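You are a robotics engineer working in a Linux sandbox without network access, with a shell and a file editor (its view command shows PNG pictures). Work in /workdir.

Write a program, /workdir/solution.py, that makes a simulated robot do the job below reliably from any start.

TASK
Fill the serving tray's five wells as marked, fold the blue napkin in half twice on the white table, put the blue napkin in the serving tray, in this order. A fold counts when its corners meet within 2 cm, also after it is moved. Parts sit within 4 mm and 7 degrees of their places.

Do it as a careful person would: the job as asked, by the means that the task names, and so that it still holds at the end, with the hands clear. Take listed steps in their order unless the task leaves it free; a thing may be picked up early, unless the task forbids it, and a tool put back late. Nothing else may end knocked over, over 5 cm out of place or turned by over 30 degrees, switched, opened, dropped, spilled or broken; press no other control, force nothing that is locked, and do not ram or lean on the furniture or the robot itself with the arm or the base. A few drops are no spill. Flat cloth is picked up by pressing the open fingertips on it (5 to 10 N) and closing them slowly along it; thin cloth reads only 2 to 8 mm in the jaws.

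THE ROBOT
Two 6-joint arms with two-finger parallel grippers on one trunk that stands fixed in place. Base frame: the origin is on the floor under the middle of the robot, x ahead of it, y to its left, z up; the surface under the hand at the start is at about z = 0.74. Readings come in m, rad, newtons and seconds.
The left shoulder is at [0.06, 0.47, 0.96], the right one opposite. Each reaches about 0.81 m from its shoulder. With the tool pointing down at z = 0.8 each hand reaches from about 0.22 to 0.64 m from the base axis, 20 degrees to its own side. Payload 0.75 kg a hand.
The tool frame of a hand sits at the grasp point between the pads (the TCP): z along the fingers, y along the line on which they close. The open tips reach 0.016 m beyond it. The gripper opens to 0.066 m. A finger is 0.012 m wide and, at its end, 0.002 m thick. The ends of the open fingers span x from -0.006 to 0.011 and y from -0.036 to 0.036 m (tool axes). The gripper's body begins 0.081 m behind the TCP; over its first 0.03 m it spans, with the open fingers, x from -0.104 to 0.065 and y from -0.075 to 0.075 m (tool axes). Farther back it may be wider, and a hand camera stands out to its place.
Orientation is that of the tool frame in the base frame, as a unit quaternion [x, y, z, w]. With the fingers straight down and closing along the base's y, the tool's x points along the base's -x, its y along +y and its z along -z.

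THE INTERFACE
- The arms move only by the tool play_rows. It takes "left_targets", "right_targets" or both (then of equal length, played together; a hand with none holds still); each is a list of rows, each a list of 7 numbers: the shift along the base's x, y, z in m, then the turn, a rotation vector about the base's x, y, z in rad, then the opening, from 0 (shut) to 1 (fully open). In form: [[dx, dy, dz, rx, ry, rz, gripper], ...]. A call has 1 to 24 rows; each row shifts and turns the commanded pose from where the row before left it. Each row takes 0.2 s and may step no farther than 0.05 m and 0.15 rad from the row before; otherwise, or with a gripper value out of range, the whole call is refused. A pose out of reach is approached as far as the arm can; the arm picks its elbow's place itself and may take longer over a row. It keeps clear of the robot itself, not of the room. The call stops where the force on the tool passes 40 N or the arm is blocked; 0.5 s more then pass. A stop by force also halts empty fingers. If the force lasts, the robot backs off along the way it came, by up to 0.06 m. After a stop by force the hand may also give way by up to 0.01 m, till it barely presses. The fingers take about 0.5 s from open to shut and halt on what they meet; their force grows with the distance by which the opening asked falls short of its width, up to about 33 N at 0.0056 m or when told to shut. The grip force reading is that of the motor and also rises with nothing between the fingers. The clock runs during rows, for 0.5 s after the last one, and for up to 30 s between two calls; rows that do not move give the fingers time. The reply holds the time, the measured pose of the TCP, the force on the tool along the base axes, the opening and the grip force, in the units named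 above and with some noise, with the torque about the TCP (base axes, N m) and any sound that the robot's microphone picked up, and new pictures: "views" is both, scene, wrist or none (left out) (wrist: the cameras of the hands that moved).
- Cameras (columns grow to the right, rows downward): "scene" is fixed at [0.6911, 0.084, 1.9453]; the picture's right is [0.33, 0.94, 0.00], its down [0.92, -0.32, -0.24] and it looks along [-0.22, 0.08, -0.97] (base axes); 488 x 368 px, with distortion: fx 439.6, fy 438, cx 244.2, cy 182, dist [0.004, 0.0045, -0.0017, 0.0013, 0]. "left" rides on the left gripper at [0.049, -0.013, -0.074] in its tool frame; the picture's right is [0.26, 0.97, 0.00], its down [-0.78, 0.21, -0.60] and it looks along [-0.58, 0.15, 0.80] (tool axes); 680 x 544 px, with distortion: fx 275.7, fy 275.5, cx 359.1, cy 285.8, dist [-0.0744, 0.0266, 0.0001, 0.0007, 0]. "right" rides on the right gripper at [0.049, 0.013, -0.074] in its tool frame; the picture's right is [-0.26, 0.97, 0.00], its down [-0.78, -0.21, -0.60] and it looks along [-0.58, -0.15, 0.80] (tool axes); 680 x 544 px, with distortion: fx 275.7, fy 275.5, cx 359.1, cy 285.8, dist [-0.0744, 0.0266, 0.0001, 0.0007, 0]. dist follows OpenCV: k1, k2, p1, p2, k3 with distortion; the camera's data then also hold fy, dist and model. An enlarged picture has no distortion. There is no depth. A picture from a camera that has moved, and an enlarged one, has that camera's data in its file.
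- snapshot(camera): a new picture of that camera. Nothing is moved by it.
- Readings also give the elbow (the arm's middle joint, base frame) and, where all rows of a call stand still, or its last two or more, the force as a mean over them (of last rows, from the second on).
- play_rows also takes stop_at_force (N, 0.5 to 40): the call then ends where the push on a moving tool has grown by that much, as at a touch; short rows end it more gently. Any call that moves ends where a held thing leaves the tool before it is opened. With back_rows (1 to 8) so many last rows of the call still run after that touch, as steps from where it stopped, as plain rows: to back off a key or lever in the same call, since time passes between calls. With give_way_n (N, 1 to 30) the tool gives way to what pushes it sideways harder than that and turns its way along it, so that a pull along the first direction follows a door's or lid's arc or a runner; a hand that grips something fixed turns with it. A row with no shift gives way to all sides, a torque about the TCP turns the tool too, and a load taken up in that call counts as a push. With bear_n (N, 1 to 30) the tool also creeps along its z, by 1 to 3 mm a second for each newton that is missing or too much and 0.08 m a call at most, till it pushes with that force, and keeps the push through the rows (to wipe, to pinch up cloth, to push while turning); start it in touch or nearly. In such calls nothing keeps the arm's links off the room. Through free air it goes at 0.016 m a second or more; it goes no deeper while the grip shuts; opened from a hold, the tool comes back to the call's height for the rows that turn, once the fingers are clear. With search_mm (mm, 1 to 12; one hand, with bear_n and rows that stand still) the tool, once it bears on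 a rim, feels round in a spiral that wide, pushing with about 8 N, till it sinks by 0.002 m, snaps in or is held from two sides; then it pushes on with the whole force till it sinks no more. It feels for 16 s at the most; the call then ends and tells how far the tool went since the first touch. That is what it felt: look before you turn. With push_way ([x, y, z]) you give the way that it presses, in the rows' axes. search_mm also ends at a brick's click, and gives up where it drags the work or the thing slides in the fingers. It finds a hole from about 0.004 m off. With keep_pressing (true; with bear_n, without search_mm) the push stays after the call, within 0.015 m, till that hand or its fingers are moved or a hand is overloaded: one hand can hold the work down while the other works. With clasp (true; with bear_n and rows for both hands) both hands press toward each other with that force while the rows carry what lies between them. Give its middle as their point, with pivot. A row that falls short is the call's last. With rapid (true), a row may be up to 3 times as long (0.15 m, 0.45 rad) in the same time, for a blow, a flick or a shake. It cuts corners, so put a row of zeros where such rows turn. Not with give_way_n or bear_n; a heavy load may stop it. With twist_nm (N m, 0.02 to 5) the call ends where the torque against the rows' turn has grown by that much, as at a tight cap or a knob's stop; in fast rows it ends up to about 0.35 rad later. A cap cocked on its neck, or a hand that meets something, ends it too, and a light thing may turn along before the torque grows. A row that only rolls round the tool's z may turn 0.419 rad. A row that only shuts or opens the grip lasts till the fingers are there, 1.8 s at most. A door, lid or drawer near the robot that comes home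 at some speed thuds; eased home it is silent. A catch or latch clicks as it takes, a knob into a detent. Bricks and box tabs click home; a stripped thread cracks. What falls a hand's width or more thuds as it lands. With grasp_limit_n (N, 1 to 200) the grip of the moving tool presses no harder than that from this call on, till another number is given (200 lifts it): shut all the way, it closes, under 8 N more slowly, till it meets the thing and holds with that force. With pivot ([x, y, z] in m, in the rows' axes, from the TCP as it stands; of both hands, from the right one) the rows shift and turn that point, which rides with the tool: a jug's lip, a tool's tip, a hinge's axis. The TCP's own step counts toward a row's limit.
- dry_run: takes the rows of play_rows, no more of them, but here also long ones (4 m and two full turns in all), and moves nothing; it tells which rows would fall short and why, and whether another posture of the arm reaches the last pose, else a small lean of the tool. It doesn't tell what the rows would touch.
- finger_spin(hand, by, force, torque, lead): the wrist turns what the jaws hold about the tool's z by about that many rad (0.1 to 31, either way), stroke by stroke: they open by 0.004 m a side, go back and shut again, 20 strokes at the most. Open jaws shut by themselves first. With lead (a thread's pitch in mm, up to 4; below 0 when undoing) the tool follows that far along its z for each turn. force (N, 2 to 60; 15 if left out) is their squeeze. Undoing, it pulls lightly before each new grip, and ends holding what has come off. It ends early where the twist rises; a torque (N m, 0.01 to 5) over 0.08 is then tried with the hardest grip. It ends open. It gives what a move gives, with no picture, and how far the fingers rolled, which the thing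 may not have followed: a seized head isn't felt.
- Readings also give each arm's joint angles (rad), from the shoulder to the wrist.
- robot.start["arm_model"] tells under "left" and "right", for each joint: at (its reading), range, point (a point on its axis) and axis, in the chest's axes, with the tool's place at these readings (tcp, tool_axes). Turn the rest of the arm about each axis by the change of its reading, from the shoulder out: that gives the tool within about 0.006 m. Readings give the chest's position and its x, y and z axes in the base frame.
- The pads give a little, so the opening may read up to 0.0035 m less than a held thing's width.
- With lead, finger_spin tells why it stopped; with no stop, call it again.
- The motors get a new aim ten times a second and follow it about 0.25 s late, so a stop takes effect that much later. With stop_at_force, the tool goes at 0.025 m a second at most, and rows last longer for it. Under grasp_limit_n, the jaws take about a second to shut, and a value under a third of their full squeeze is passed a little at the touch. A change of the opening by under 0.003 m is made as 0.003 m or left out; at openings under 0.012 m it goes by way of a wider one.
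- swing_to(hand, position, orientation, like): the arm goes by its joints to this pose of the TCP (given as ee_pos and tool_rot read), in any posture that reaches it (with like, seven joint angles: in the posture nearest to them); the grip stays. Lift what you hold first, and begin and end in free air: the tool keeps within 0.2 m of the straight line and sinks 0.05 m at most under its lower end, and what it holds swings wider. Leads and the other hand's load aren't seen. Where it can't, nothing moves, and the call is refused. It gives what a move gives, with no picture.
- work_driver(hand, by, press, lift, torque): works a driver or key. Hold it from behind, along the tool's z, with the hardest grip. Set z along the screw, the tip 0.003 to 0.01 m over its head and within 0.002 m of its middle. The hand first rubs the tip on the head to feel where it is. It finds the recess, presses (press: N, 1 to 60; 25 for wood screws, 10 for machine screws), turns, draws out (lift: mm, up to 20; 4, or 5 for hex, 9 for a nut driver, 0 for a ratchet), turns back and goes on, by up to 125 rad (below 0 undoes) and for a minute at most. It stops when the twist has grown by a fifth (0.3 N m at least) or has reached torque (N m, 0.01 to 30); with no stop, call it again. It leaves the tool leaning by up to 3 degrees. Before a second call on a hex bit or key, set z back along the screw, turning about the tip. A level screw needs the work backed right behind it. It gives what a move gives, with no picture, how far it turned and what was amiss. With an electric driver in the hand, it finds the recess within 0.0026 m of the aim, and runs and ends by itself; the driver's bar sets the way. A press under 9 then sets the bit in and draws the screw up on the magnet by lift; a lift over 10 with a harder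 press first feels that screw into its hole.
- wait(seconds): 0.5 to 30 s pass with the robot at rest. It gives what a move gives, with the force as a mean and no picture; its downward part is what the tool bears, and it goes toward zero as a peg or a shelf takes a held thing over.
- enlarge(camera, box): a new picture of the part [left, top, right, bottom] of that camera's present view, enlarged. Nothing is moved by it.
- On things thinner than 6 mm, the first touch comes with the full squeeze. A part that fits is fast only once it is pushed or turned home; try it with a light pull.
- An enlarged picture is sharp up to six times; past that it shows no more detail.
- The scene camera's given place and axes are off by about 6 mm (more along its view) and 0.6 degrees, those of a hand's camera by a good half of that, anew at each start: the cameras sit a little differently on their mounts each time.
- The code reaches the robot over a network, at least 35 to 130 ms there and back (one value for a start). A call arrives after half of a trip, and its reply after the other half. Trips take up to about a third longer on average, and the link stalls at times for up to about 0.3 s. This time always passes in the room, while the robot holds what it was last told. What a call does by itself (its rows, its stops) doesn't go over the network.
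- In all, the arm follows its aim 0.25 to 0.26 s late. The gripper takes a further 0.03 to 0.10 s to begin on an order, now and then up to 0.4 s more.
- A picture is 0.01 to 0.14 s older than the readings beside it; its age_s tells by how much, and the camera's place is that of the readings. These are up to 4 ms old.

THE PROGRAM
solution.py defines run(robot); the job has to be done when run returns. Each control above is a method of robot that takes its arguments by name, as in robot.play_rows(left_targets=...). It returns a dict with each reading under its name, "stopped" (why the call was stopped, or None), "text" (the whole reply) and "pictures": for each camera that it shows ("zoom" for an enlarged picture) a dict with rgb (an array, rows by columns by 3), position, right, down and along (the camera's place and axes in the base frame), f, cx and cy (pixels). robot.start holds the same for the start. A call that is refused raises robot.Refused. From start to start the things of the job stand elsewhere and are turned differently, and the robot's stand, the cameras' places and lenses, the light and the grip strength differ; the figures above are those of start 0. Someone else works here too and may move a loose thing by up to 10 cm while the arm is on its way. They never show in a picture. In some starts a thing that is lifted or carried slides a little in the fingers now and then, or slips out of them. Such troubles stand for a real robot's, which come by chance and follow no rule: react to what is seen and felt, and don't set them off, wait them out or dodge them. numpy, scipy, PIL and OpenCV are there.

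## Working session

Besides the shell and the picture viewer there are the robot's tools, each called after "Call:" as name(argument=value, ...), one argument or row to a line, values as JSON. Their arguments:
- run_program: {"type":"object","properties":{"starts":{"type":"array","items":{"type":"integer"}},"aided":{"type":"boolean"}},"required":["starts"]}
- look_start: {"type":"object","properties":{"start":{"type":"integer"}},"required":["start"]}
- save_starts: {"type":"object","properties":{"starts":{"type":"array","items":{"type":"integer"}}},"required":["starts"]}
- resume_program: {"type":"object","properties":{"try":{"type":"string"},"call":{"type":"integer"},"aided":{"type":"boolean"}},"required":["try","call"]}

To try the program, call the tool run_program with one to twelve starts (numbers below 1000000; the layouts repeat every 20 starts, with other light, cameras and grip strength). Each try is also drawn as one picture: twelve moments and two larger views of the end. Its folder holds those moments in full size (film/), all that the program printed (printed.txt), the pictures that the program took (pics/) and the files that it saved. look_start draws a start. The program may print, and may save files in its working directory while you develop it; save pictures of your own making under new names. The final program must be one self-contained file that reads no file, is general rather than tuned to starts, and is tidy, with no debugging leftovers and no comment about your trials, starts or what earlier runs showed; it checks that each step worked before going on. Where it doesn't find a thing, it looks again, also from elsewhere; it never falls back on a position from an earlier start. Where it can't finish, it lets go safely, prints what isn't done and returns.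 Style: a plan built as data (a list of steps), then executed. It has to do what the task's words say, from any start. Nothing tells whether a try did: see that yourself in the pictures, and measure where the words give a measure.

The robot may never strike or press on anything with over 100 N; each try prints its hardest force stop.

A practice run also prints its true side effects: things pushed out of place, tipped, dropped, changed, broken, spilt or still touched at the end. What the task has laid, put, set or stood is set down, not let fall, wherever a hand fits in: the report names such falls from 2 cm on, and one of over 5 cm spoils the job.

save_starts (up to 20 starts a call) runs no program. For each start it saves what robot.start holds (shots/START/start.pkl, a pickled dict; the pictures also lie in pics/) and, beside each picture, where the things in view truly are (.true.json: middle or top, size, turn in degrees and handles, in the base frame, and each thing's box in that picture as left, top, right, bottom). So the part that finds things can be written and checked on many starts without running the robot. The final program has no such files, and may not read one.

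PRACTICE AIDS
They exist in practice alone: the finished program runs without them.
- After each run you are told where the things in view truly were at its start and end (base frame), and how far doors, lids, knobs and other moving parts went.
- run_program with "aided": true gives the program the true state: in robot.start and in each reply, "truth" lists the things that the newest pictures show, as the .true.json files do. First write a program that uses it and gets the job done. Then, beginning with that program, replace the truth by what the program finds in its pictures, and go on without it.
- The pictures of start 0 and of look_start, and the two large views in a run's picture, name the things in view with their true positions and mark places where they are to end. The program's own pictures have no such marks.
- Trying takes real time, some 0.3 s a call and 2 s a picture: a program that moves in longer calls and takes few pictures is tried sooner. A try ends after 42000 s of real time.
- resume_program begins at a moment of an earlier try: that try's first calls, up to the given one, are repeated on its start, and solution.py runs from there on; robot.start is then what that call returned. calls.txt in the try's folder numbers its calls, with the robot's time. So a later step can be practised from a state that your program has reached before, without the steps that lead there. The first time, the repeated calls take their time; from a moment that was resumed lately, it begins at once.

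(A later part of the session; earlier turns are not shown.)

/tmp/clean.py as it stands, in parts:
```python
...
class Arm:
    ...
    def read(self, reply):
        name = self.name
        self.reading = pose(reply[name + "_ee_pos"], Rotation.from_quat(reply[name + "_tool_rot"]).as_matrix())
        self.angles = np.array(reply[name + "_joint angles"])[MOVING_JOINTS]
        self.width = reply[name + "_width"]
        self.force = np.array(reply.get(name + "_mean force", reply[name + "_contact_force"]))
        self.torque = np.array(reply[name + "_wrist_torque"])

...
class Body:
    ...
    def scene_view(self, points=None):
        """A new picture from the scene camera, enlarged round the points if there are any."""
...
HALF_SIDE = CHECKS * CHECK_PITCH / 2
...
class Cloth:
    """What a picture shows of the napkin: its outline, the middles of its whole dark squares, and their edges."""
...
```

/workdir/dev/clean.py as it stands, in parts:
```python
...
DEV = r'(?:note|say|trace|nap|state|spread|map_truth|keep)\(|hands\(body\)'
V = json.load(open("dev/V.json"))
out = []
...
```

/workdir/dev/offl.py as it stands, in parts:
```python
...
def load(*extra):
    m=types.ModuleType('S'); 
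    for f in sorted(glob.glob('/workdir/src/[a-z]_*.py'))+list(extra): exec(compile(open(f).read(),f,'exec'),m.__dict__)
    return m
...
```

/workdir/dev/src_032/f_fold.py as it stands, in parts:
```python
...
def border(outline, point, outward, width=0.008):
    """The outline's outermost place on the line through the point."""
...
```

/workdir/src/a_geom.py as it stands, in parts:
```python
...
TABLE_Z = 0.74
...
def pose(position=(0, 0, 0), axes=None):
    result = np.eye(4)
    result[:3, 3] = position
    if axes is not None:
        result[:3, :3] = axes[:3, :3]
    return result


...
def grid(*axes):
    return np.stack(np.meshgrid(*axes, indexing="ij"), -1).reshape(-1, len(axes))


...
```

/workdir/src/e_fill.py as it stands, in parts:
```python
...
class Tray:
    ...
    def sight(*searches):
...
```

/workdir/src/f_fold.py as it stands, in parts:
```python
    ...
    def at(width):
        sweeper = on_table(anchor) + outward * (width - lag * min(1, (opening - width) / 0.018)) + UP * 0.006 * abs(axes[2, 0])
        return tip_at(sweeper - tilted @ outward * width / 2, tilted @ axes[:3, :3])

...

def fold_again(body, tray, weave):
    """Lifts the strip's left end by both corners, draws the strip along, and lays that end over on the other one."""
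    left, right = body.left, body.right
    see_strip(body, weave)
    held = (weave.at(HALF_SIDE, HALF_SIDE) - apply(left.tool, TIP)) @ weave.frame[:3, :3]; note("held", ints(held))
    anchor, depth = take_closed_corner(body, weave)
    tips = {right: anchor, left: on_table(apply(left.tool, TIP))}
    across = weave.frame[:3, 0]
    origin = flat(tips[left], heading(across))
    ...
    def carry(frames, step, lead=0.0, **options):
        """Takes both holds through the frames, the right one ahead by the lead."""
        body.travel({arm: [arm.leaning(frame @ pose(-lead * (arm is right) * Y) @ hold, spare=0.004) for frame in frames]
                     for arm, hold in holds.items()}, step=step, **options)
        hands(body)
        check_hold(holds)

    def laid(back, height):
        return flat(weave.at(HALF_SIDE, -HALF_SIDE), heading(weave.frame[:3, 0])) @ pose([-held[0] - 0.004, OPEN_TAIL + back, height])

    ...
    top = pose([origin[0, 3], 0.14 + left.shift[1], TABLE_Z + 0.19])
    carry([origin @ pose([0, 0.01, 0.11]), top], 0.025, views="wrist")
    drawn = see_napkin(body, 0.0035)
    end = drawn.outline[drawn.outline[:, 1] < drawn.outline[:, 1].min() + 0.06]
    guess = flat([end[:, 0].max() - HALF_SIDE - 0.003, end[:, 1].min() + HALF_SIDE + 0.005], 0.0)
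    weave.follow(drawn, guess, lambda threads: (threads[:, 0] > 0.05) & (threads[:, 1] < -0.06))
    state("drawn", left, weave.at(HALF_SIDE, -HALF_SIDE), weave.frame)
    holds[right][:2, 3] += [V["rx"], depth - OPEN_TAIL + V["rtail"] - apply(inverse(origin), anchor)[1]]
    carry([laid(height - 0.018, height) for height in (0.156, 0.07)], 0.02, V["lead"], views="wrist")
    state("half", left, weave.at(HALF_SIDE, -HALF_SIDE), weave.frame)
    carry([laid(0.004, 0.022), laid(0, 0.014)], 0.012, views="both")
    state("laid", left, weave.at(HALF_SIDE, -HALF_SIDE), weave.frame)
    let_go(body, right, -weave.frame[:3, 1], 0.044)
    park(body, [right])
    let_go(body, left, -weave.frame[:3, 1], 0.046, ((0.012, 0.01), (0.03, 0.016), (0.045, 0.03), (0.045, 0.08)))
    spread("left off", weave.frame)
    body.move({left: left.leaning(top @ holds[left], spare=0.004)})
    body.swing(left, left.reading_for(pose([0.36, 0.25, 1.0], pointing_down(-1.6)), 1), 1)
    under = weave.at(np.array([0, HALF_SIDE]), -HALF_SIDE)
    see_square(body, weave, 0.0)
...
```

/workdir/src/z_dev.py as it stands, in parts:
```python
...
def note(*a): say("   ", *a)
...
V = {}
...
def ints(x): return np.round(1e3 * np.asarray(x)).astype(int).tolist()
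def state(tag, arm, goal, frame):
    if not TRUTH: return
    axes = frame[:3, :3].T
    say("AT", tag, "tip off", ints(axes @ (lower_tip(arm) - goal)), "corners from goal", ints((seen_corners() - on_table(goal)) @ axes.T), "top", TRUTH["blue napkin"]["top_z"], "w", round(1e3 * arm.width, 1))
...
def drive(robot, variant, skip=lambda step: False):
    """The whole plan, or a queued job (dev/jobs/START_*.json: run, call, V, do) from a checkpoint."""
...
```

View /workdir/dev/t.png

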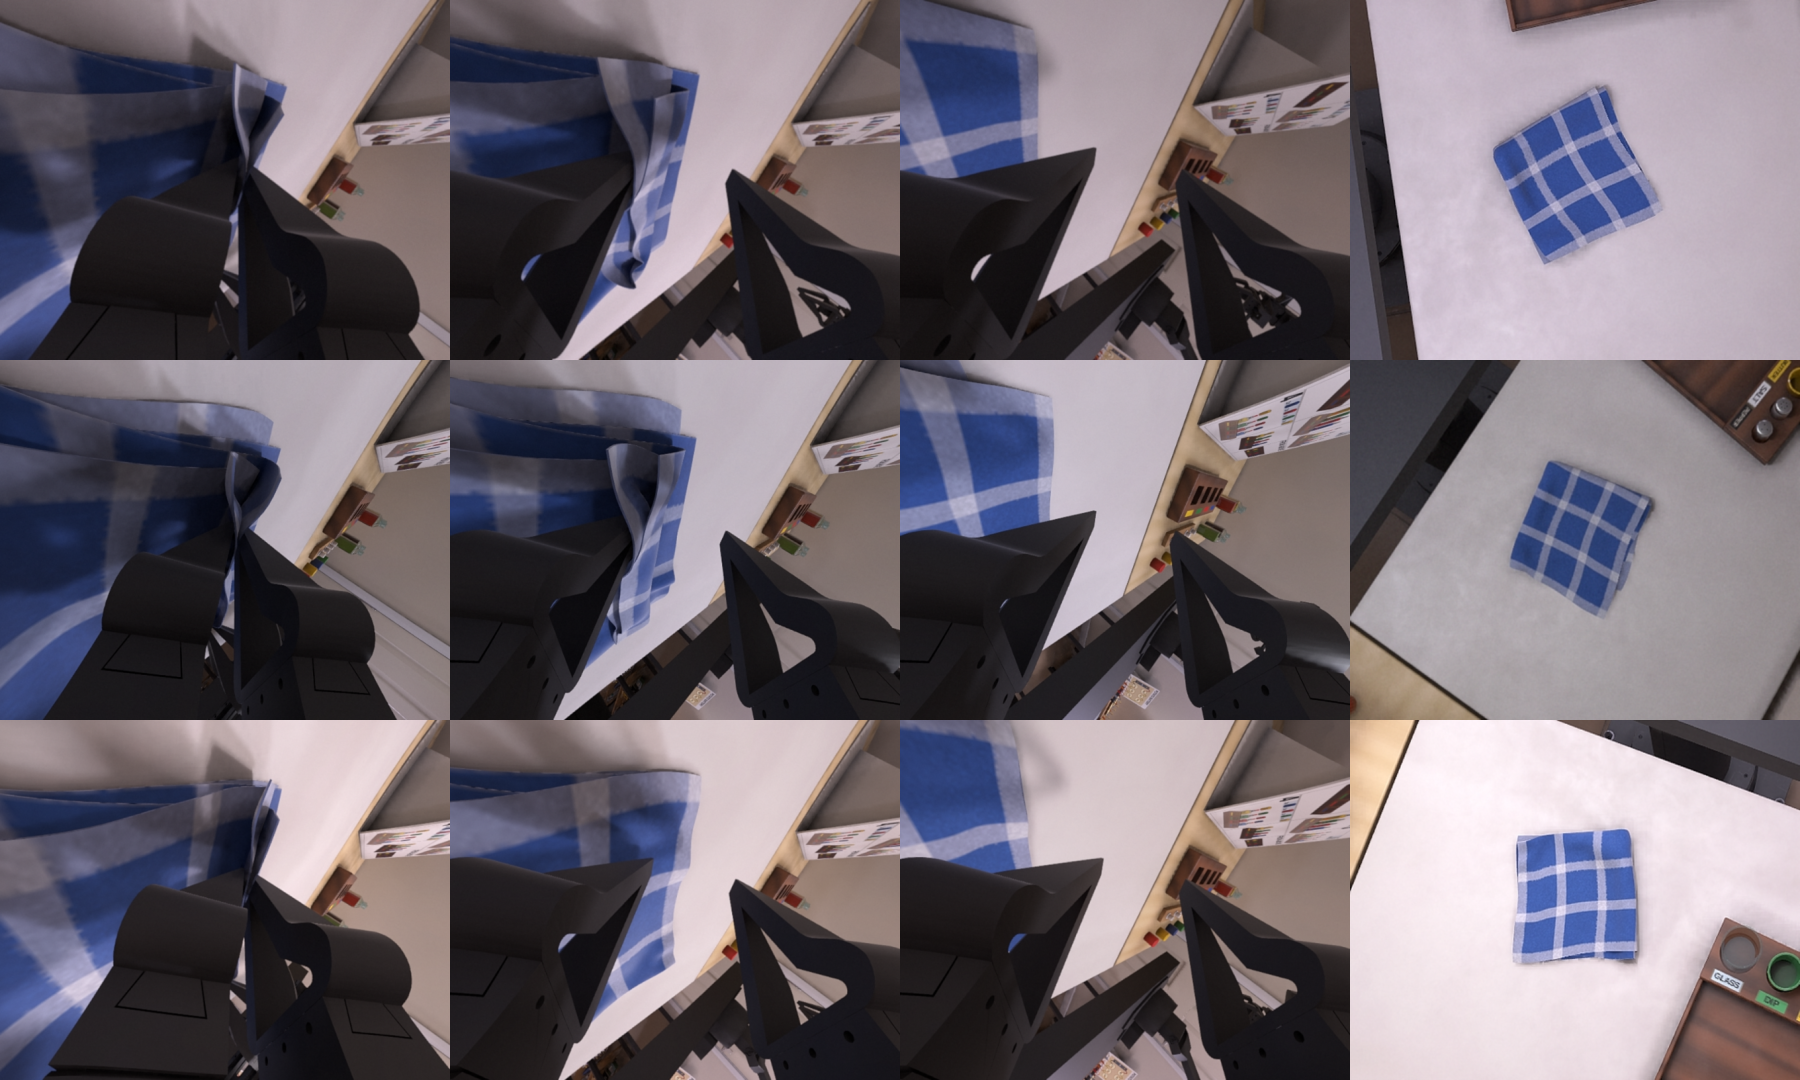

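```bash
cd /workdir && cp -r src dev/src_043 && python3 - <<'E'
import json
p='src/f_fold.py'; s=open(p).read()
s=s.replace('''def fold_again(body, tray, weave):''','''def follow_end(body, weave):
    """Shifts the weave's frame along the strip to where its right end has slid, if that end is in sight."""
    point = weave.at(0.11, -HALF_SIDE)
    area = point[:2] - 0.13, point[:2] + 0.13
    view = body.scene_view(grid(*np.transpose(area), [TABLE_Z]))
    with suppress(Trouble):
        shift = Cloth(view, TABLE_Z + 0.002, area).border(point, -weave.frame[:3, 1]) - point; note("end slid", ints(shift))
        if np.linalg.norm(shift) < 0.025:
            weave.frame = pose(shift) @ weave.frame


def fold_again(body, tray, weave):''')
old=s[s.index('    carry([laid(height - 0.018, height)'):s.index('    state("laid", left')]
s=s.replace(old,'''    for index, (stage, lead) in enumerate(V["lay"]):
        if index:
            state("half", left, weave.at(HALF_SIDE, -HALF_SIDE), weave.frame)
            follow_end(body, weave)
        carry([laid(*place) for place in stage], 0.02 if index == 0 else 0.012, lead, views="both")
''')
open(p,'w').write(s)
v=json.load(open('dev/V.json'))
v['lay']=[[[[0.138,0.156],[0.052,0.07]],0.02],[[[0.002,0.022],[-0.002,0.014]],0]]
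json.dump(v,open('dev/V.json','w'))
E
cat > dev/e23.py <<'E'
LAYS = {"B": [[[[0.138, 0.156], [0.04, 0.088]], 0.015], [[[0.0, 0.05]], 0.005], [[[-0.002, 0.03], [0.0, 0.014]], 0]]}
def trial(robot): drive(robot, lambda s: {"lay": LAYS["B"]}, lambda step: step.action in (fill_well, lay_in_tray, check_tray))
E
dev/build.sh dev/e23.py
```

```text
built
```

Call:
run_program(
  starts=[60,61,62,63,64,65,67,68,70,71,74,77],
  aided=true,
)

```text
start 60: the program ran to its end; ended at 130 s after 66 calls; force stops 0; side effects: none; picture: runs/044_start60/film.png
truly, at the start (base frame, m): serving tray middle [0.568, 0.34, 0.756], turned 86.0 degrees; juice glass middle [0.585, 0.424, 0.786], turned 86.0 degrees; green dip pot middle [0.676, 0.372, 0.769], turned 86.0 degrees; yellow butter pot middle [0.668, 0.272, 0.767], turned 86.0 degrees; white salt shaker middle [0.571, 0.245, 0.773], turned 86.0 degrees; black pepper shaker middle [0.578, 0.329, 0.773], turned 86.0 degrees; blue napkin middle [0.445, -0.02, 0.74], its own corners [[0.261, 0.169, 0.741], [0.259, -0.194, 0.741], [0.62, -0.203, 0.741], [0.622, 0.161, 0.741]], 100% lying open; white table top [0.52, 0.13, 0.74], turned -90.0 degrees; serving tray top [0.61, 0.337, 0.746], turned 86.0 degrees
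truly, at the end (base frame, m): serving tray middle [0.568, 0.34, 0.756], turned 86.0 degrees; juice glass middle [0.585, 0.424, 0.786], turned 86.0 degrees; green dip pot middle [0.676, 0.372, 0.769], turned 86.0 degrees; yellow butter pot middle [0.668, 0.272, 0.767], turned 86.0 degrees; white salt shaker middle [0.571, 0.245, 0.773], turned 86.0 degrees; black pepper shaker middle [0.578, 0.329, 0.773], turned 86.0 degrees; blue napkin middle [0.438, -0.02, 0.744], its own corners [[0.553, -0.095, 0.741], [0.541, -0.06, 0.741], [0.541, -0.063, 0.741], [0.539, -0.102, 0.741]], 28% lying open; white table top [0.52, 0.13, 0.74], turned -90.0 degrees; serving tray top [0.61, 0.337, 0.746], turned 86.0 degrees; yellow screw cap middle [0.28, -0.493, 0.757], turned 0.0 degrees; blue screw cap middle [0.28, -0.558, 0.757], turned 0.0 degrees; red screw cap middle [0.28, -0.428, 0.757], turned 0.0 degrees; white dripper middle [0.355, -0.501, 0.76], turned 0.0 degrees; green screw cap middle [0.28, -0.623, 0.757], turned 0.0 degrees; white dripper middle [0.355, -0.549, 0.76], turned 0.0 degrees; white dripper middle [0.355, -0.453, 0.76], turned 0.0 degrees

start 61: the program ran to its end; ended at 128 s after 66 calls; force stops 0; side effects: none; picture: runs/044_start61/film.png
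truly, at the start (base frame, m): serving tray middle [0.503, 0.396, 0.756], turned -98.0 degrees; juice glass middle [0.481, 0.313, 0.786], turned -98.0 degrees; green dip pot middle [0.393, 0.371, 0.769], turned -98.0 degrees; yellow butter pot middle [0.407, 0.47, 0.767], turned -98.0 degrees; white salt shaker middle [0.506, 0.492, 0.773], turned -98.0 degrees; black pepper shaker middle [0.494, 0.407, 0.773], turned -98.0 degrees; blue napkin middle [0.485, -0.081, 0.74], its own corners [[0.329, 0.131, 0.741], [0.28, -0.227, 0.741], [0.633, -0.286, 0.741], [0.685, 0.074, 0.741]], 100% lying open; white table top [0.52, 0.13, 0.74], turned -90.0 degrees; serving tray top [0.462, 0.402, 0.746], turned -98.0 degrees
truly, at the end (base frame, m): serving tray middle [0.503, 0.396, 0.756], turned -98.0 degrees; juice glass middle [0.481, 0.313, 0.786], turned -98.0 degrees; green dip pot middle [0.393, 0.371, 0.769], turned -98.0 degrees; yellow butter pot middle [0.407, 0.47, 0.767], turned -98.0 degrees; white salt shaker middle [0.506, 0.492, 0.773], turned -98.0 degrees; black pepper shaker middle [0.494, 0.407, 0.773], turned -98.0 degrees; blue napkin middle [0.464, -0.011, 0.744], its own corners [[0.564, -0.099, 0.741], [0.556, -0.07, 0.741], [0.557, -0.074, 0.742], [0.555, -0.101, 0.741]], 27% lying open; white table top [0.52, 0.13, 0.74], turned -90.0 degrees; serving tray top [0.462, 0.402, 0.746], turned -98.0 degrees; yellow screw cap middle [0.28, -0.493, 0.757], turned 0.0 degrees; blue screw cap middle [0.28, -0.558, 0.757], turned 0.0 degrees; red screw cap middle [0.28, -0.428, 0.757], turned 0.0 degrees; white dripper middle [0.355, -0.501, 0.76], turned 0.0 degrees; white dripper middle [0.355, -0.453, 0.76], turned 0.0 degrees; white dripper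 middle [0.355, -0.549, 0.76], turned 0.0 degrees; green screw cap middle [0.28, -0.623, 0.757], turned 0.0 degrees

start 62: the program ran to its end; ended at 135 s after 69 calls; force stops 0; side effects: none; picture: runs/044_start62/film.png
truly, at the start (base frame, m): serving tray middle [0.565, 0.343, 0.756], turned -88.0 degrees; juice glass middle [0.557, 0.258, 0.786], turned -88.0 degrees; green dip pot middle [0.461, 0.3, 0.769], turned -88.0 degrees; yellow butter pot middle [0.458, 0.4, 0.767], turned -88.0 degrees; white salt shaker middle [0.552, 0.438, 0.773], turned -88.0 degrees; black pepper shaker middle [0.554, 0.353, 0.773], turned -88.0 degrees; blue napkin middle [0.442, -0.074, 0.74], its own corners [[0.27, 0.125, 0.741], [0.247, -0.237, 0.741], [0.606, -0.266, 0.741], [0.628, 0.096, 0.741]], 100% lying open; white table top [0.52, 0.13, 0.74], turned -90.0 degrees; serving tray top [0.523, 0.342, 0.746], turned -88.0 degrees
truly, at the end (base frame, m): serving tray middle [0.565, 0.343, 0.756], turned -88.0 degrees; juice glass middle [0.557, 0.258, 0.786], turned -88.0 degrees; green dip pot middle [0.461, 0.3, 0.769], turned -88.0 degrees; yellow butter pot middle [0.458, 0.4, 0.767], turned -88.0 degrees; white salt shaker middle [0.552, 0.438, 0.773], turned -88.0 degrees; black pepper shaker middle [0.554, 0.353, 0.773], turned -88.0 degrees; blue napkin middle [0.462, -0.009, 0.744], its own corners [[0.569, -0.087, 0.741], [0.564, -0.054, 0.741], [0.564, -0.058, 0.741], [0.561, -0.09, 0.741]], 27% lying open; white table top [0.52, 0.13, 0.74], turned -90.0 degrees; serving tray top [0.523, 0.342, 0.746], turned -88.0 degrees; yellow screw cap middle [0.28, -0.493, 0.757], turned 0.0 degrees; blue screw cap middle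 [0.28, -0.558, 0.757], turned 0.0 degrees; red screw cap middle [0.28, -0.428, 0.757], turned 0.0 degrees; white dripper middle [0.355, -0.501, 0.76], turned 0.0 degrees; white dripper middle [0.355, -0.549, 0.76], turned 0.0 degrees; white dripper middle [0.355, -0.453, 0.76], turned 0.0 degrees; green screw cap middle [0.28, -0.623, 0.757], turned 0.0 degrees

start 63: the program ran to its end; ended at 122 s after 63 calls; force stops 0; side effects: none; picture: runs/044_start63/film.png
truly, at the start (base frame, m): serving tray middle [0.558, 0.372, 0.756], turned -77.0 degrees; juice glass middle [0.567, 0.287, 0.786], turned -77.0 degrees; green dip pot middle [0.464, 0.31, 0.769], turned -77.0 degrees; yellow butter pot middle [0.442, 0.408, 0.767], turned -77.0 degrees; white salt shaker middle [0.527, 0.463, 0.773], turned -77.0 degrees; black pepper shaker middle [0.546, 0.38, 0.773], turned -77.0 degrees; blue napkin middle [0.495, -0.02, 0.74], its own corners [[0.311, 0.169, 0.741], [0.309, -0.194, 0.741], [0.67, -0.203, 0.741], [0.672, 0.161, 0.741]], 100% lying open; white table top [0.57, 0.13, 0.74], turned -90.0 degrees; serving tray top [0.517, 0.363, 0.746], turned -77.0 degrees
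truly, at the end (base frame, m): serving tray middle [0.558, 0.372, 0.756], turned -77.0 degrees; juice glass middle [0.567, 0.287, 0.786], turned -77.0 degrees; green dip pot middle [0.464, 0.31, 0.769], turned -77.0 degrees; yellow butter pot middle [0.442, 0.408, 0.767], turned -77.0 degrees; white salt shaker middle [0.527, 0.463, 0.773], turned -77.0 degrees; black pepper shaker middle [0.546, 0.38, 0.773], turned -77.0 degrees; blue napkin middle [0.453, -0.016, 0.744], its own corners [[0.567, -0.091, 0.741], [0.554, -0.053, 0.741], [0.555, -0.054, 0.742], [0.557, -0.096, 0.741]], 28% lying open; white table top [0.57, 0.13, 0.74], turned -90.0 degrees; serving tray top [0.517, 0.363, 0.746], turned -77.0 degrees; yellow screw cap middle [0.33, -0.493, 0.757], turned 0.0 degrees; red screw cap middle [0.33, -0.428, 0.757], turned 0.0 degrees; blue screw cap middle [0.33, -0.558, 0.757], turned 0.0 degrees; white dripper middle [0.405, -0.501, 0.76], turned 0.0 degrees; white dripper middle [0.405, -0.453, 0.76], turned 0.0 degrees; green screw cap middle [0.33, -0.623, 0.757], turned 0.0 degrees; white dripper middle [0.405, -0.549, 0.76], turned 0.0 degrees

start 64: the program ran to its end; ended at 147 s after 74 calls; force stops 0; side effects: none; picture: runs/044_start64/film.png
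truly, at the start (base frame, m): serving tray middle [0.465, 0.354, 0.756], turned -94.0 degrees; juice glass middle [0.45, 0.27, 0.786], turned -94.0 degrees; green dip pot middle [0.358, 0.321, 0.769], turned -94.0 degrees; yellow butter pot middle [0.364, 0.421, 0.767], turned -94.0 degrees; white salt shaker middle [0.461, 0.45, 0.773], turned -94.0 degrees; black pepper shaker middle [0.456, 0.365, 0.773], turned -94.0 degrees; blue napkin middle [0.477, -0.009, 0.74], its own corners [[0.269, 0.152, 0.741], [0.318, -0.206, 0.741], [0.675, -0.165, 0.741], [0.626, 0.194, 0.741]], 100% lying open; white table top [0.57, 0.13, 0.74], turned -90.0 degrees; serving tray top [0.424, 0.357, 0.746], turned -94.0 degrees
truly, at the end (base frame, m): serving tray middle [0.465, 0.354, 0.756], turned -94.0 degrees; juice glass middle [0.45, 0.27, 0.786], turned -94.0 degrees; green dip pot middle [0.358, 0.321, 0.769], turned -94.0 degrees; yellow butter pot middle [0.364, 0.421, 0.767], turned -94.0 degrees; white salt shaker middle [0.461, 0.45, 0.773], turned -94.0 degrees; black pepper shaker middle [0.456, 0.365, 0.773], turned -94.0 degrees; blue napkin middle [0.456, -0.013, 0.744], its own corners [[0.556, -0.1, 0.742], [0.554, -0.066, 0.741], [0.554, -0.071, 0.741], [0.549, -0.1, 0.741]], 27% lying open; white table top [0.57, 0.13, 0.74], turned -90.0 degrees; serving tray top [0.424, 0.357, 0.746], turned -94.0 degrees; yellow screw cap middle [0.33, -0.493, 0.757], turned 0.0 degrees; blue screw cap middle [0.33, -0.558, 0.757], turned 0.0 degrees; red screw cap middle [0.33, -0.428, 0.757], turned 0.0 degrees; green screw cap middle [0.33, -0.623, 0.757], turned 0.0 degrees; white dripper middle [0.405, -0.501, 0.76], turned 0.0 degrees; white dripper middle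 [0.405, -0.453, 0.76], turned 0.0 degrees; white dripper middle [0.405, -0.549, 0.76], turned 0.0 degrees

start 65: the program ran to its end; ended at 122 s after 63 calls; force stops 0; side effects: none; picture: runs/044_start65/film.png
truly, at the start (base frame, m): serving tray middle [0.476, 0.392, 0.756], turned 81.0 degrees; juice glass middle [0.499, 0.475, 0.786], turned 81.0 degrees; green dip pot middle [0.586, 0.416, 0.769], turned 81.0 degrees; yellow butter pot middle [0.57, 0.317, 0.767], turned 81.0 degrees; white salt shaker middle [0.471, 0.297, 0.773], turned 81.0 degrees; black pepper shaker middle [0.484, 0.381, 0.773], turned 81.0 degrees; blue napkin middle [0.479, -0.053, 0.74], its own corners [[0.296, 0.136, 0.741], [0.293, -0.227, 0.741], [0.653, -0.236, 0.741], [0.656, 0.127, 0.741]], 100% lying open; white table top [0.57, 0.13, 0.74], turned -90.0 degrees; serving tray top [0.517, 0.386, 0.746], turned 81.0 degrees
truly, at the end (base frame, m): serving tray middle [0.476, 0.392, 0.756], turned 81.0 degrees; juice glass middle [0.499, 0.475, 0.786], turned 81.0 degrees; green dip pot middle [0.586, 0.416, 0.769], turned 81.0 degrees; yellow butter pot middle [0.57, 0.317, 0.767], turned 81.0 degrees; white salt shaker middle [0.471, 0.297, 0.773], turned 81.0 degrees; black pepper shaker middle [0.484, 0.381, 0.773], turned 81.0 degrees; blue napkin middle [0.441, -0.014, 0.744], its own corners [[0.553, -0.088, 0.741], [0.545, -0.052, 0.741], [0.545, -0.057, 0.741], [0.542, -0.092, 0.741]], 28% lying open; white table top [0.57, 0.13, 0.74], turned -90.0 degrees; serving tray top [0.517, 0.386, 0.746], turned 81.0 degrees; yellow screw cap middle [0.33, -0.493, 0.757], turned 0.0 degrees; blue screw cap middle [0.33, -0.558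, 0.757], turned 0.0 degrees; red screw cap middle [0.33, -0.428, 0.757], turned 0.0 degrees; green screw cap middle [0.33, -0.623, 0.757], turned 0.0 degrees; white dripper middle [0.405, -0.501, 0.76], turned 0.0 degrees; white dripper middle [0.405, -0.549, 0.76], turned 0.0 degrees; dripper stand middle [0.405, -0.525, 0.748], turned -90.0 degrees

start 67: the program ran to its end; ended at 121 s after 63 calls; force stops 0; side effects: none; picture: runs/044_start67/film.png
truly, at the start (base frame, m): serving tray middle [0.461, 0.385, 0.756], turned 177.0 degrees; juice glass middle [0.377, 0.399, 0.786], turned 177.0 degrees; green dip pot middle [0.427, 0.492, 0.769], turned 177.0 degrees; yellow butter pot middle [0.526, 0.487, 0.767], turned 177.0 degrees; white salt shaker middle [0.557, 0.39, 0.773], turned 177.0 degrees; black pepper shaker middle [0.472, 0.394, 0.773], turned 177.0 degrees; blue napkin middle [0.481, -0.078, 0.74], its own corners [[0.306, 0.119, 0.741], [0.288, -0.244, 0.741], [0.647, -0.268, 0.741], [0.665, 0.094, 0.741]], 100% lying open; white table top [0.57, 0.13, 0.74], turned -90.0 degrees; serving tray top [0.463, 0.426, 0.746], turned 177.0 degrees
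truly, at the end (base frame, m): serving tray middle [0.461, 0.385, 0.756], turned 177.0 degrees; juice glass middle [0.377, 0.399, 0.786], turned 177.0 degrees; green dip pot middle [0.427, 0.492, 0.769], turned 177.0 degrees; yellow butter pot middle [0.526, 0.487, 0.767], turned 177.0 degrees; white salt shaker middle [0.557, 0.39, 0.773], turned 177.0 degrees; black pepper shaker middle [0.472, 0.394, 0.773], turned 177.0 degrees; blue napkin middle [0.461, -0.006, 0.744], its own corners [[0.562, -0.093, 0.741], [0.556, -0.065, 0.741], [0.556, -0.069, 0.741], [0.553, -0.095, 0.741]], 27% lying open; white table top [0.57, 0.13, 0.74], turned -90.0 degrees; serving tray top [0.463, 0.426, 0.746], turned 177.0 degrees; yellow screw cap middle [0.33, -0.493, 0.757], turned 0.0 degrees; red screw cap middle [0.33, -0.428, 0.757], turned 0.0 degrees; blue screw cap middle [0.33, -0.558, 0.757], turned 0.0 degrees; green screw cap middle [0.33, -0.623, 0.757], turned 0.0 degrees; white dripper middle [0.405, -0.501, 0.76], turned 0.0 degrees; white dripper middle [0.405, -0.453, 0.76], turned 0.0 degrees; white dripper middle [0.405, -0.549, 0.76], turned 0.0 degrees

start 68: the program ran to its end; ended at 141 s after 72 calls; force stops 0; side effects: none; picture: runs/044_start68/film.png
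truly, at the start (base frame, m): serving tray middle [0.453, 0.354, 0.756], turned -94.0 degrees; juice glass middle [0.437, 0.27, 0.786], turned -94.0 degrees; green dip pot middle [0.346, 0.321, 0.769], turned -94.0 degrees; yellow butter pot middle [0.352, 0.421, 0.767], turned -94.0 degrees; white salt shaker middle [0.449, 0.45, 0.773], turned -94.0 degrees; black pepper shaker middle [0.444, 0.365, 0.773], turned -94.0 degrees; blue napkin middle [0.424, -0.084, 0.74], its own corners [[0.265, 0.126, 0.741], [0.219, -0.234, 0.741], [0.575, -0.287, 0.741], [0.621, 0.074, 0.741]], 100% lying open; white table top [0.52, 0.08, 0.74], turned -90.0 degrees; serving tray top [0.412, 0.357, 0.746], turned -94.0 degrees
truly, at the end (base frame, m): serving tray middle [0.453, 0.354, 0.756], turned -94.0 degrees; juice glass middle [0.437, 0.27, 0.786], turned -94.0 degrees; green dip pot middle [0.346, 0.321, 0.769], turned -94.0 degrees; yellow butter pot middle [0.352, 0.421, 0.767], turned -94.0 degrees; white salt shaker middle [0.449, 0.45, 0.773], turned -94.0 degrees; black pepper shaker middle [0.444, 0.365, 0.773], turned -94.0 degrees; blue napkin middle [0.439, -0.017, 0.744], its own corners [[0.552, -0.095, 0.741], [0.543, -0.048, 0.741], [0.544, -0.051, 0.742], [0.544, -0.098, 0.741]], 28% lying open; white table top [0.52, 0.08, 0.74], turned -90.0 degrees; serving tray top [0.412, 0.357, 0.746], turned -94.0 degrees; yellow screw cap middle [0.28, -0.543, 0.757], turned 0.0 degrees; red screw cap middle [0.28, -0.478, 0.757], turned 0.0 degrees; blue screw cap middle [0.28, -0.608, 0.757], turned 0.0 degrees; white dripper middle [0.355, -0.503, 0.76], turned 0.0 degrees; white dripper middle [0.355, -0.551, 0.76], turned 0.0 degrees; white dripper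 middle [0.355, -0.599, 0.76], turned 0.0 degrees; dripper stand middle [0.355, -0.575, 0.748], turned -90.0 degrees

start 70: the program ran to its end; ended at 133 s after 69 calls; force stops 0; side effects: none; picture: runs/044_start70/film.png
truly, at the start (base frame, m): serving tray middle [0.608, 0.373, 0.756], turned -12.0 degrees; juice glass middle [0.69, 0.347, 0.786], turned -12.0 degrees; green dip pot middle [0.627, 0.263, 0.769], turned -12.0 degrees; yellow butter pot middle [0.529, 0.283, 0.767], turned -12.0 degrees; white salt shaker middle [0.513, 0.383, 0.773], turned -12.0 degrees; black pepper shaker middle [0.597, 0.366, 0.773], turned -12.0 degrees; blue napkin middle [0.506, -0.069, 0.74], its own corners [[0.336, 0.132, 0.741], [0.309, -0.229, 0.741], [0.667, -0.263, 0.741], [0.695, 0.099, 0.741]], 100% lying open; white table top [0.57, 0.13, 0.74], turned -90.0 degrees; serving tray top [0.6, 0.333, 0.746], turned -12.0 degrees
truly, at the end (base frame, m): serving tray middle [0.608, 0.373, 0.756], turned -12.0 degrees; juice glass middle [0.69, 0.347, 0.786], turned -12.0 degrees; green dip pot middle [0.627, 0.263, 0.769], turned -12.0 degrees; yellow butter pot middle [0.529, 0.283, 0.767], turned -12.0 degrees; white salt shaker middle [0.513, 0.383, 0.773], turned -12.0 degrees; black pepper shaker middle [0.597, 0.366, 0.773], turned -12.0 degrees; blue napkin middle [0.435, -0.024, 0.744], its own corners [[0.541, -0.101, 0.741], [0.535, -0.075, 0.741], [0.535, -0.079, 0.741], [0.532, -0.104, 0.741]], 27% lying open; white table top [0.57, 0.13, 0.74], turned -90.0 degrees; serving tray top [0.6, 0.333, 0.746], turned -12.0 degrees; yellow screw cap middle [0.33, -0.493, 0.757], turned 0.0 degrees; blue screw cap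 middle [0.33, -0.558, 0.757], turned 0.0 degrees; red screw cap middle [0.33, -0.428, 0.757], turned 0.0 degrees; green screw cap middle [0.33, -0.623, 0.757], turned 0.0 degrees; white dripper middle [0.405, -0.501, 0.76], turned 0.0 degrees; white dripper middle [0.405, -0.549, 0.76], turned 0.0 degrees; white dripper middle [0.405, -0.453, 0.76], turned 0.0 degrees

start 71: the program ran to its end; ended at 130 s after 69 calls; force stops 0; side effects: none; picture: runs/044_start71/film.png
truly, at the start (base frame, m): serving tray middle [0.527, 0.384, 0.756], turned 85.0 degrees; juice glass middle [0.544, 0.468, 0.786], turned 85.0 degrees; green dip pot middle [0.635, 0.415, 0.769], turned 85.0 degrees; yellow butter pot middle [0.627, 0.316, 0.767], turned 85.0 degrees; white salt shaker middle [0.529, 0.289, 0.773], turned 85.0 degrees; black pepper shaker middle [0.536, 0.373, 0.773], turned 85.0 degrees; blue napkin middle [0.467, -0.003, 0.74], its own corners [[0.259, 0.158, 0.741], [0.308, -0.202, 0.741], [0.665, -0.159, 0.741], [0.616, 0.201, 0.741]], 100% lying open; white table top [0.52, 0.18, 0.74], turned -90.0 degrees; serving tray top [0.569, 0.381, 0.746], turned 85.0 degrees; red screw cap middle [0.28, -0.378, 0.757], turned 0.0 degrees
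truly, at the end (base frame, m): serving tray middle [0.527, 0.384, 0.756], turned 85.0 degrees; juice glass middle [0.544, 0.468, 0.786], turned 85.0 degrees; green dip pot middle [0.635, 0.415, 0.769], turned 85.0 degrees; yellow butter pot middle [0.627, 0.316, 0.767], turned 85.0 degrees; white salt shaker middle [0.529, 0.289, 0.773], turned 85.0 degrees; black pepper shaker middle [0.536, 0.373, 0.773], turned 85.0 degrees; blue napkin middle [0.451, -0.012, 0.745], its own corners [[0.554, -0.095, 0.741], [0.549, -0.066, 0.741], [0.548, -0.071, 0.741], [0.543, -0.098, 0.741]], 27% lying open; white table top [0.52, 0.18, 0.74], turned -90.0 degrees; serving tray top [0.569, 0.381, 0.746], turned 85.0 degrees; blue screw cap middle [0.28, -0.508, 0.757], turned 0.0 degrees; yellow screw cap middle [0.28, -0.443, 0.757], turned 0.0 degrees; green screw cap middle [0.28, -0.573, 0.757], turned 0.0 degrees; white dripper middle [0.355, -0.499, 0.76], turned 0.0 degrees; red screw cap middle [0.28, -0.378, 0.757], turned 0.0 degrees; white dripper middle [0.355, -0.451, 0.76], turned 0.0 degrees; white dripper middle [0.355, -0.547, 0.76], turned 0.0 degrees

start 74: the program ran to its end; ended at 123 s after 63 calls; force stops 0; side effects: none; picture: runs/044_start74/film.png
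truly, at the start (base frame, m): serving tray middle [0.528, 0.38, 0.756], turned -174.0 degrees; juice glass middle [0.442, 0.38, 0.786], turned -174.0 degrees; green dip pot middle [0.476, 0.48, 0.769], turned -174.0 degrees; yellow butter pot middle [0.576, 0.491, 0.767], turned -174.0 degrees; white salt shaker middle [0.621, 0.4, 0.773], turned -174.0 degrees; black pepper shaker middle [0.537, 0.391, 0.773], turned -174.0 degrees; blue napkin middle [0.434, -0.046, 0.74], its own corners [[0.232, 0.123, 0.741], [0.268, -0.239, 0.741], [0.627, -0.209, 0.741], [0.59, 0.152, 0.741]], 100% lying open; white table top [0.52, 0.13, 0.74], turned -90.0 degrees; serving tray top [0.523, 0.421, 0.746], turned -174.0 degrees
truly, at the end (base frame, m): serving tray middle [0.528, 0.38, 0.756], turned -174.0 degrees; juice glass middle [0.442, 0.38, 0.786], turned -174.0 degrees; green dip pot middle [0.476, 0.48, 0.769], turned -174.0 degrees; yellow butter pot middle [0.576, 0.491, 0.767], turned -174.0 degrees; white salt shaker middle [0.621, 0.4, 0.773], turned -174.0 degrees; black pepper shaker middle [0.537, 0.391, 0.773], turned -174.0 degrees; blue napkin middle [0.447, -0.03, 0.744], its own corners [[0.564, -0.095, 0.741], [0.554, -0.061, 0.741], [0.554, -0.065, 0.741], [0.555, -0.099, 0.741]], 28% lying open; white table top [0.52, 0.13, 0.74], turned -90.0 degrees; serving tray top [0.523, 0.421, 0.746], turned -174.0 degrees; yellow screw cap middle [0.28, -0.493, 0.757], turned 0.0 degrees; red screw cap middle [0.28, -0.428, 0.757], turned 0.0 degrees; blue screw cap middle [0.28, -0.558, 0.757], turned 0.0 degrees; white dripper middle [0.355, -0.501, 0.76], turned 0.0 degrees; white dripper middle [0.355, -0.453, 0.76], turned 0.0 degrees; white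 dripper middle [0.355, -0.549, 0.76], turned 0.0 degrees; dripper stand middle [0.355, -0.525, 0.748], turned -90.0 degrees

start 77: the program ran to its end; ended at 155 s after 80 calls; force stops 0; side effects: none; picture: runs/044_start77/film.png
truly, at the start (base frame, m): serving tray middle [0.561, 0.351, 0.756], turned 78.0 degrees; juice glass middle [0.588, 0.432, 0.786], turned 78.0 degrees; green dip pot middle [0.672, 0.369, 0.769], turned 78.0 degrees; yellow butter pot middle [0.652, 0.271, 0.767], turned 78.0 degrees; white salt shaker middle [0.552, 0.256, 0.773], turned 78.0 degrees; black pepper shaker middle [0.569, 0.339, 0.773], turned 78.0 degrees; blue napkin middle [0.495, -0.02, 0.74], its own corners [[0.311, 0.169, 0.741], [0.309, -0.194, 0.741], [0.67, -0.203, 0.741], [0.672, 0.161, 0.741]], 100% lying open; white table top [0.57, 0.13, 0.74], turned -90.0 degrees; serving tray top [0.602, 0.343, 0.746], turned 78.0 degrees
truly, at the end (base frame, m): serving tray middle [0.561, 0.351, 0.756], turned 78.0 degrees; juice glass middle [0.588, 0.432, 0.786], turned 78.0 degrees; green dip pot middle [0.672, 0.369, 0.769], turned 78.0 degrees; yellow butter pot middle [0.652, 0.271, 0.767], turned 78.0 degrees; white salt shaker middle [0.552, 0.256, 0.773], turned 78.0 degrees; black pepper shaker middle [0.569, 0.339, 0.773], turned 78.0 degrees; blue napkin middle [0.449, -0.013, 0.744], its own corners [[0.562, -0.087, 0.741], [0.552, -0.055, 0.741], [0.552, -0.059, 0.741], [0.551, -0.092, 0.741]], 28% lying open; white table top [0.57, 0.13, 0.74], turned -90.0 degrees; serving tray top [0.602, 0.343, 0.746], turned 78.0 degrees; yellow screw cap middle [0.33, -0.493, 0.757], turned 0.0 degrees; blue screw cap middle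 [0.33, -0.558, 0.757], turned 0.0 degrees; red screw cap middle [0.33, -0.428, 0.757], turned 0.0 degrees; green screw cap middle [0.33, -0.623, 0.757], turned 0.0 degrees; white dripper middle [0.405, -0.501, 0.76], turned 0.0 degrees; white dripper middle [0.405, -0.453, 0.76], turned 0.0 degrees; white dripper middle [0.405, -0.549, 0.76], turned 0.0 degrees
```

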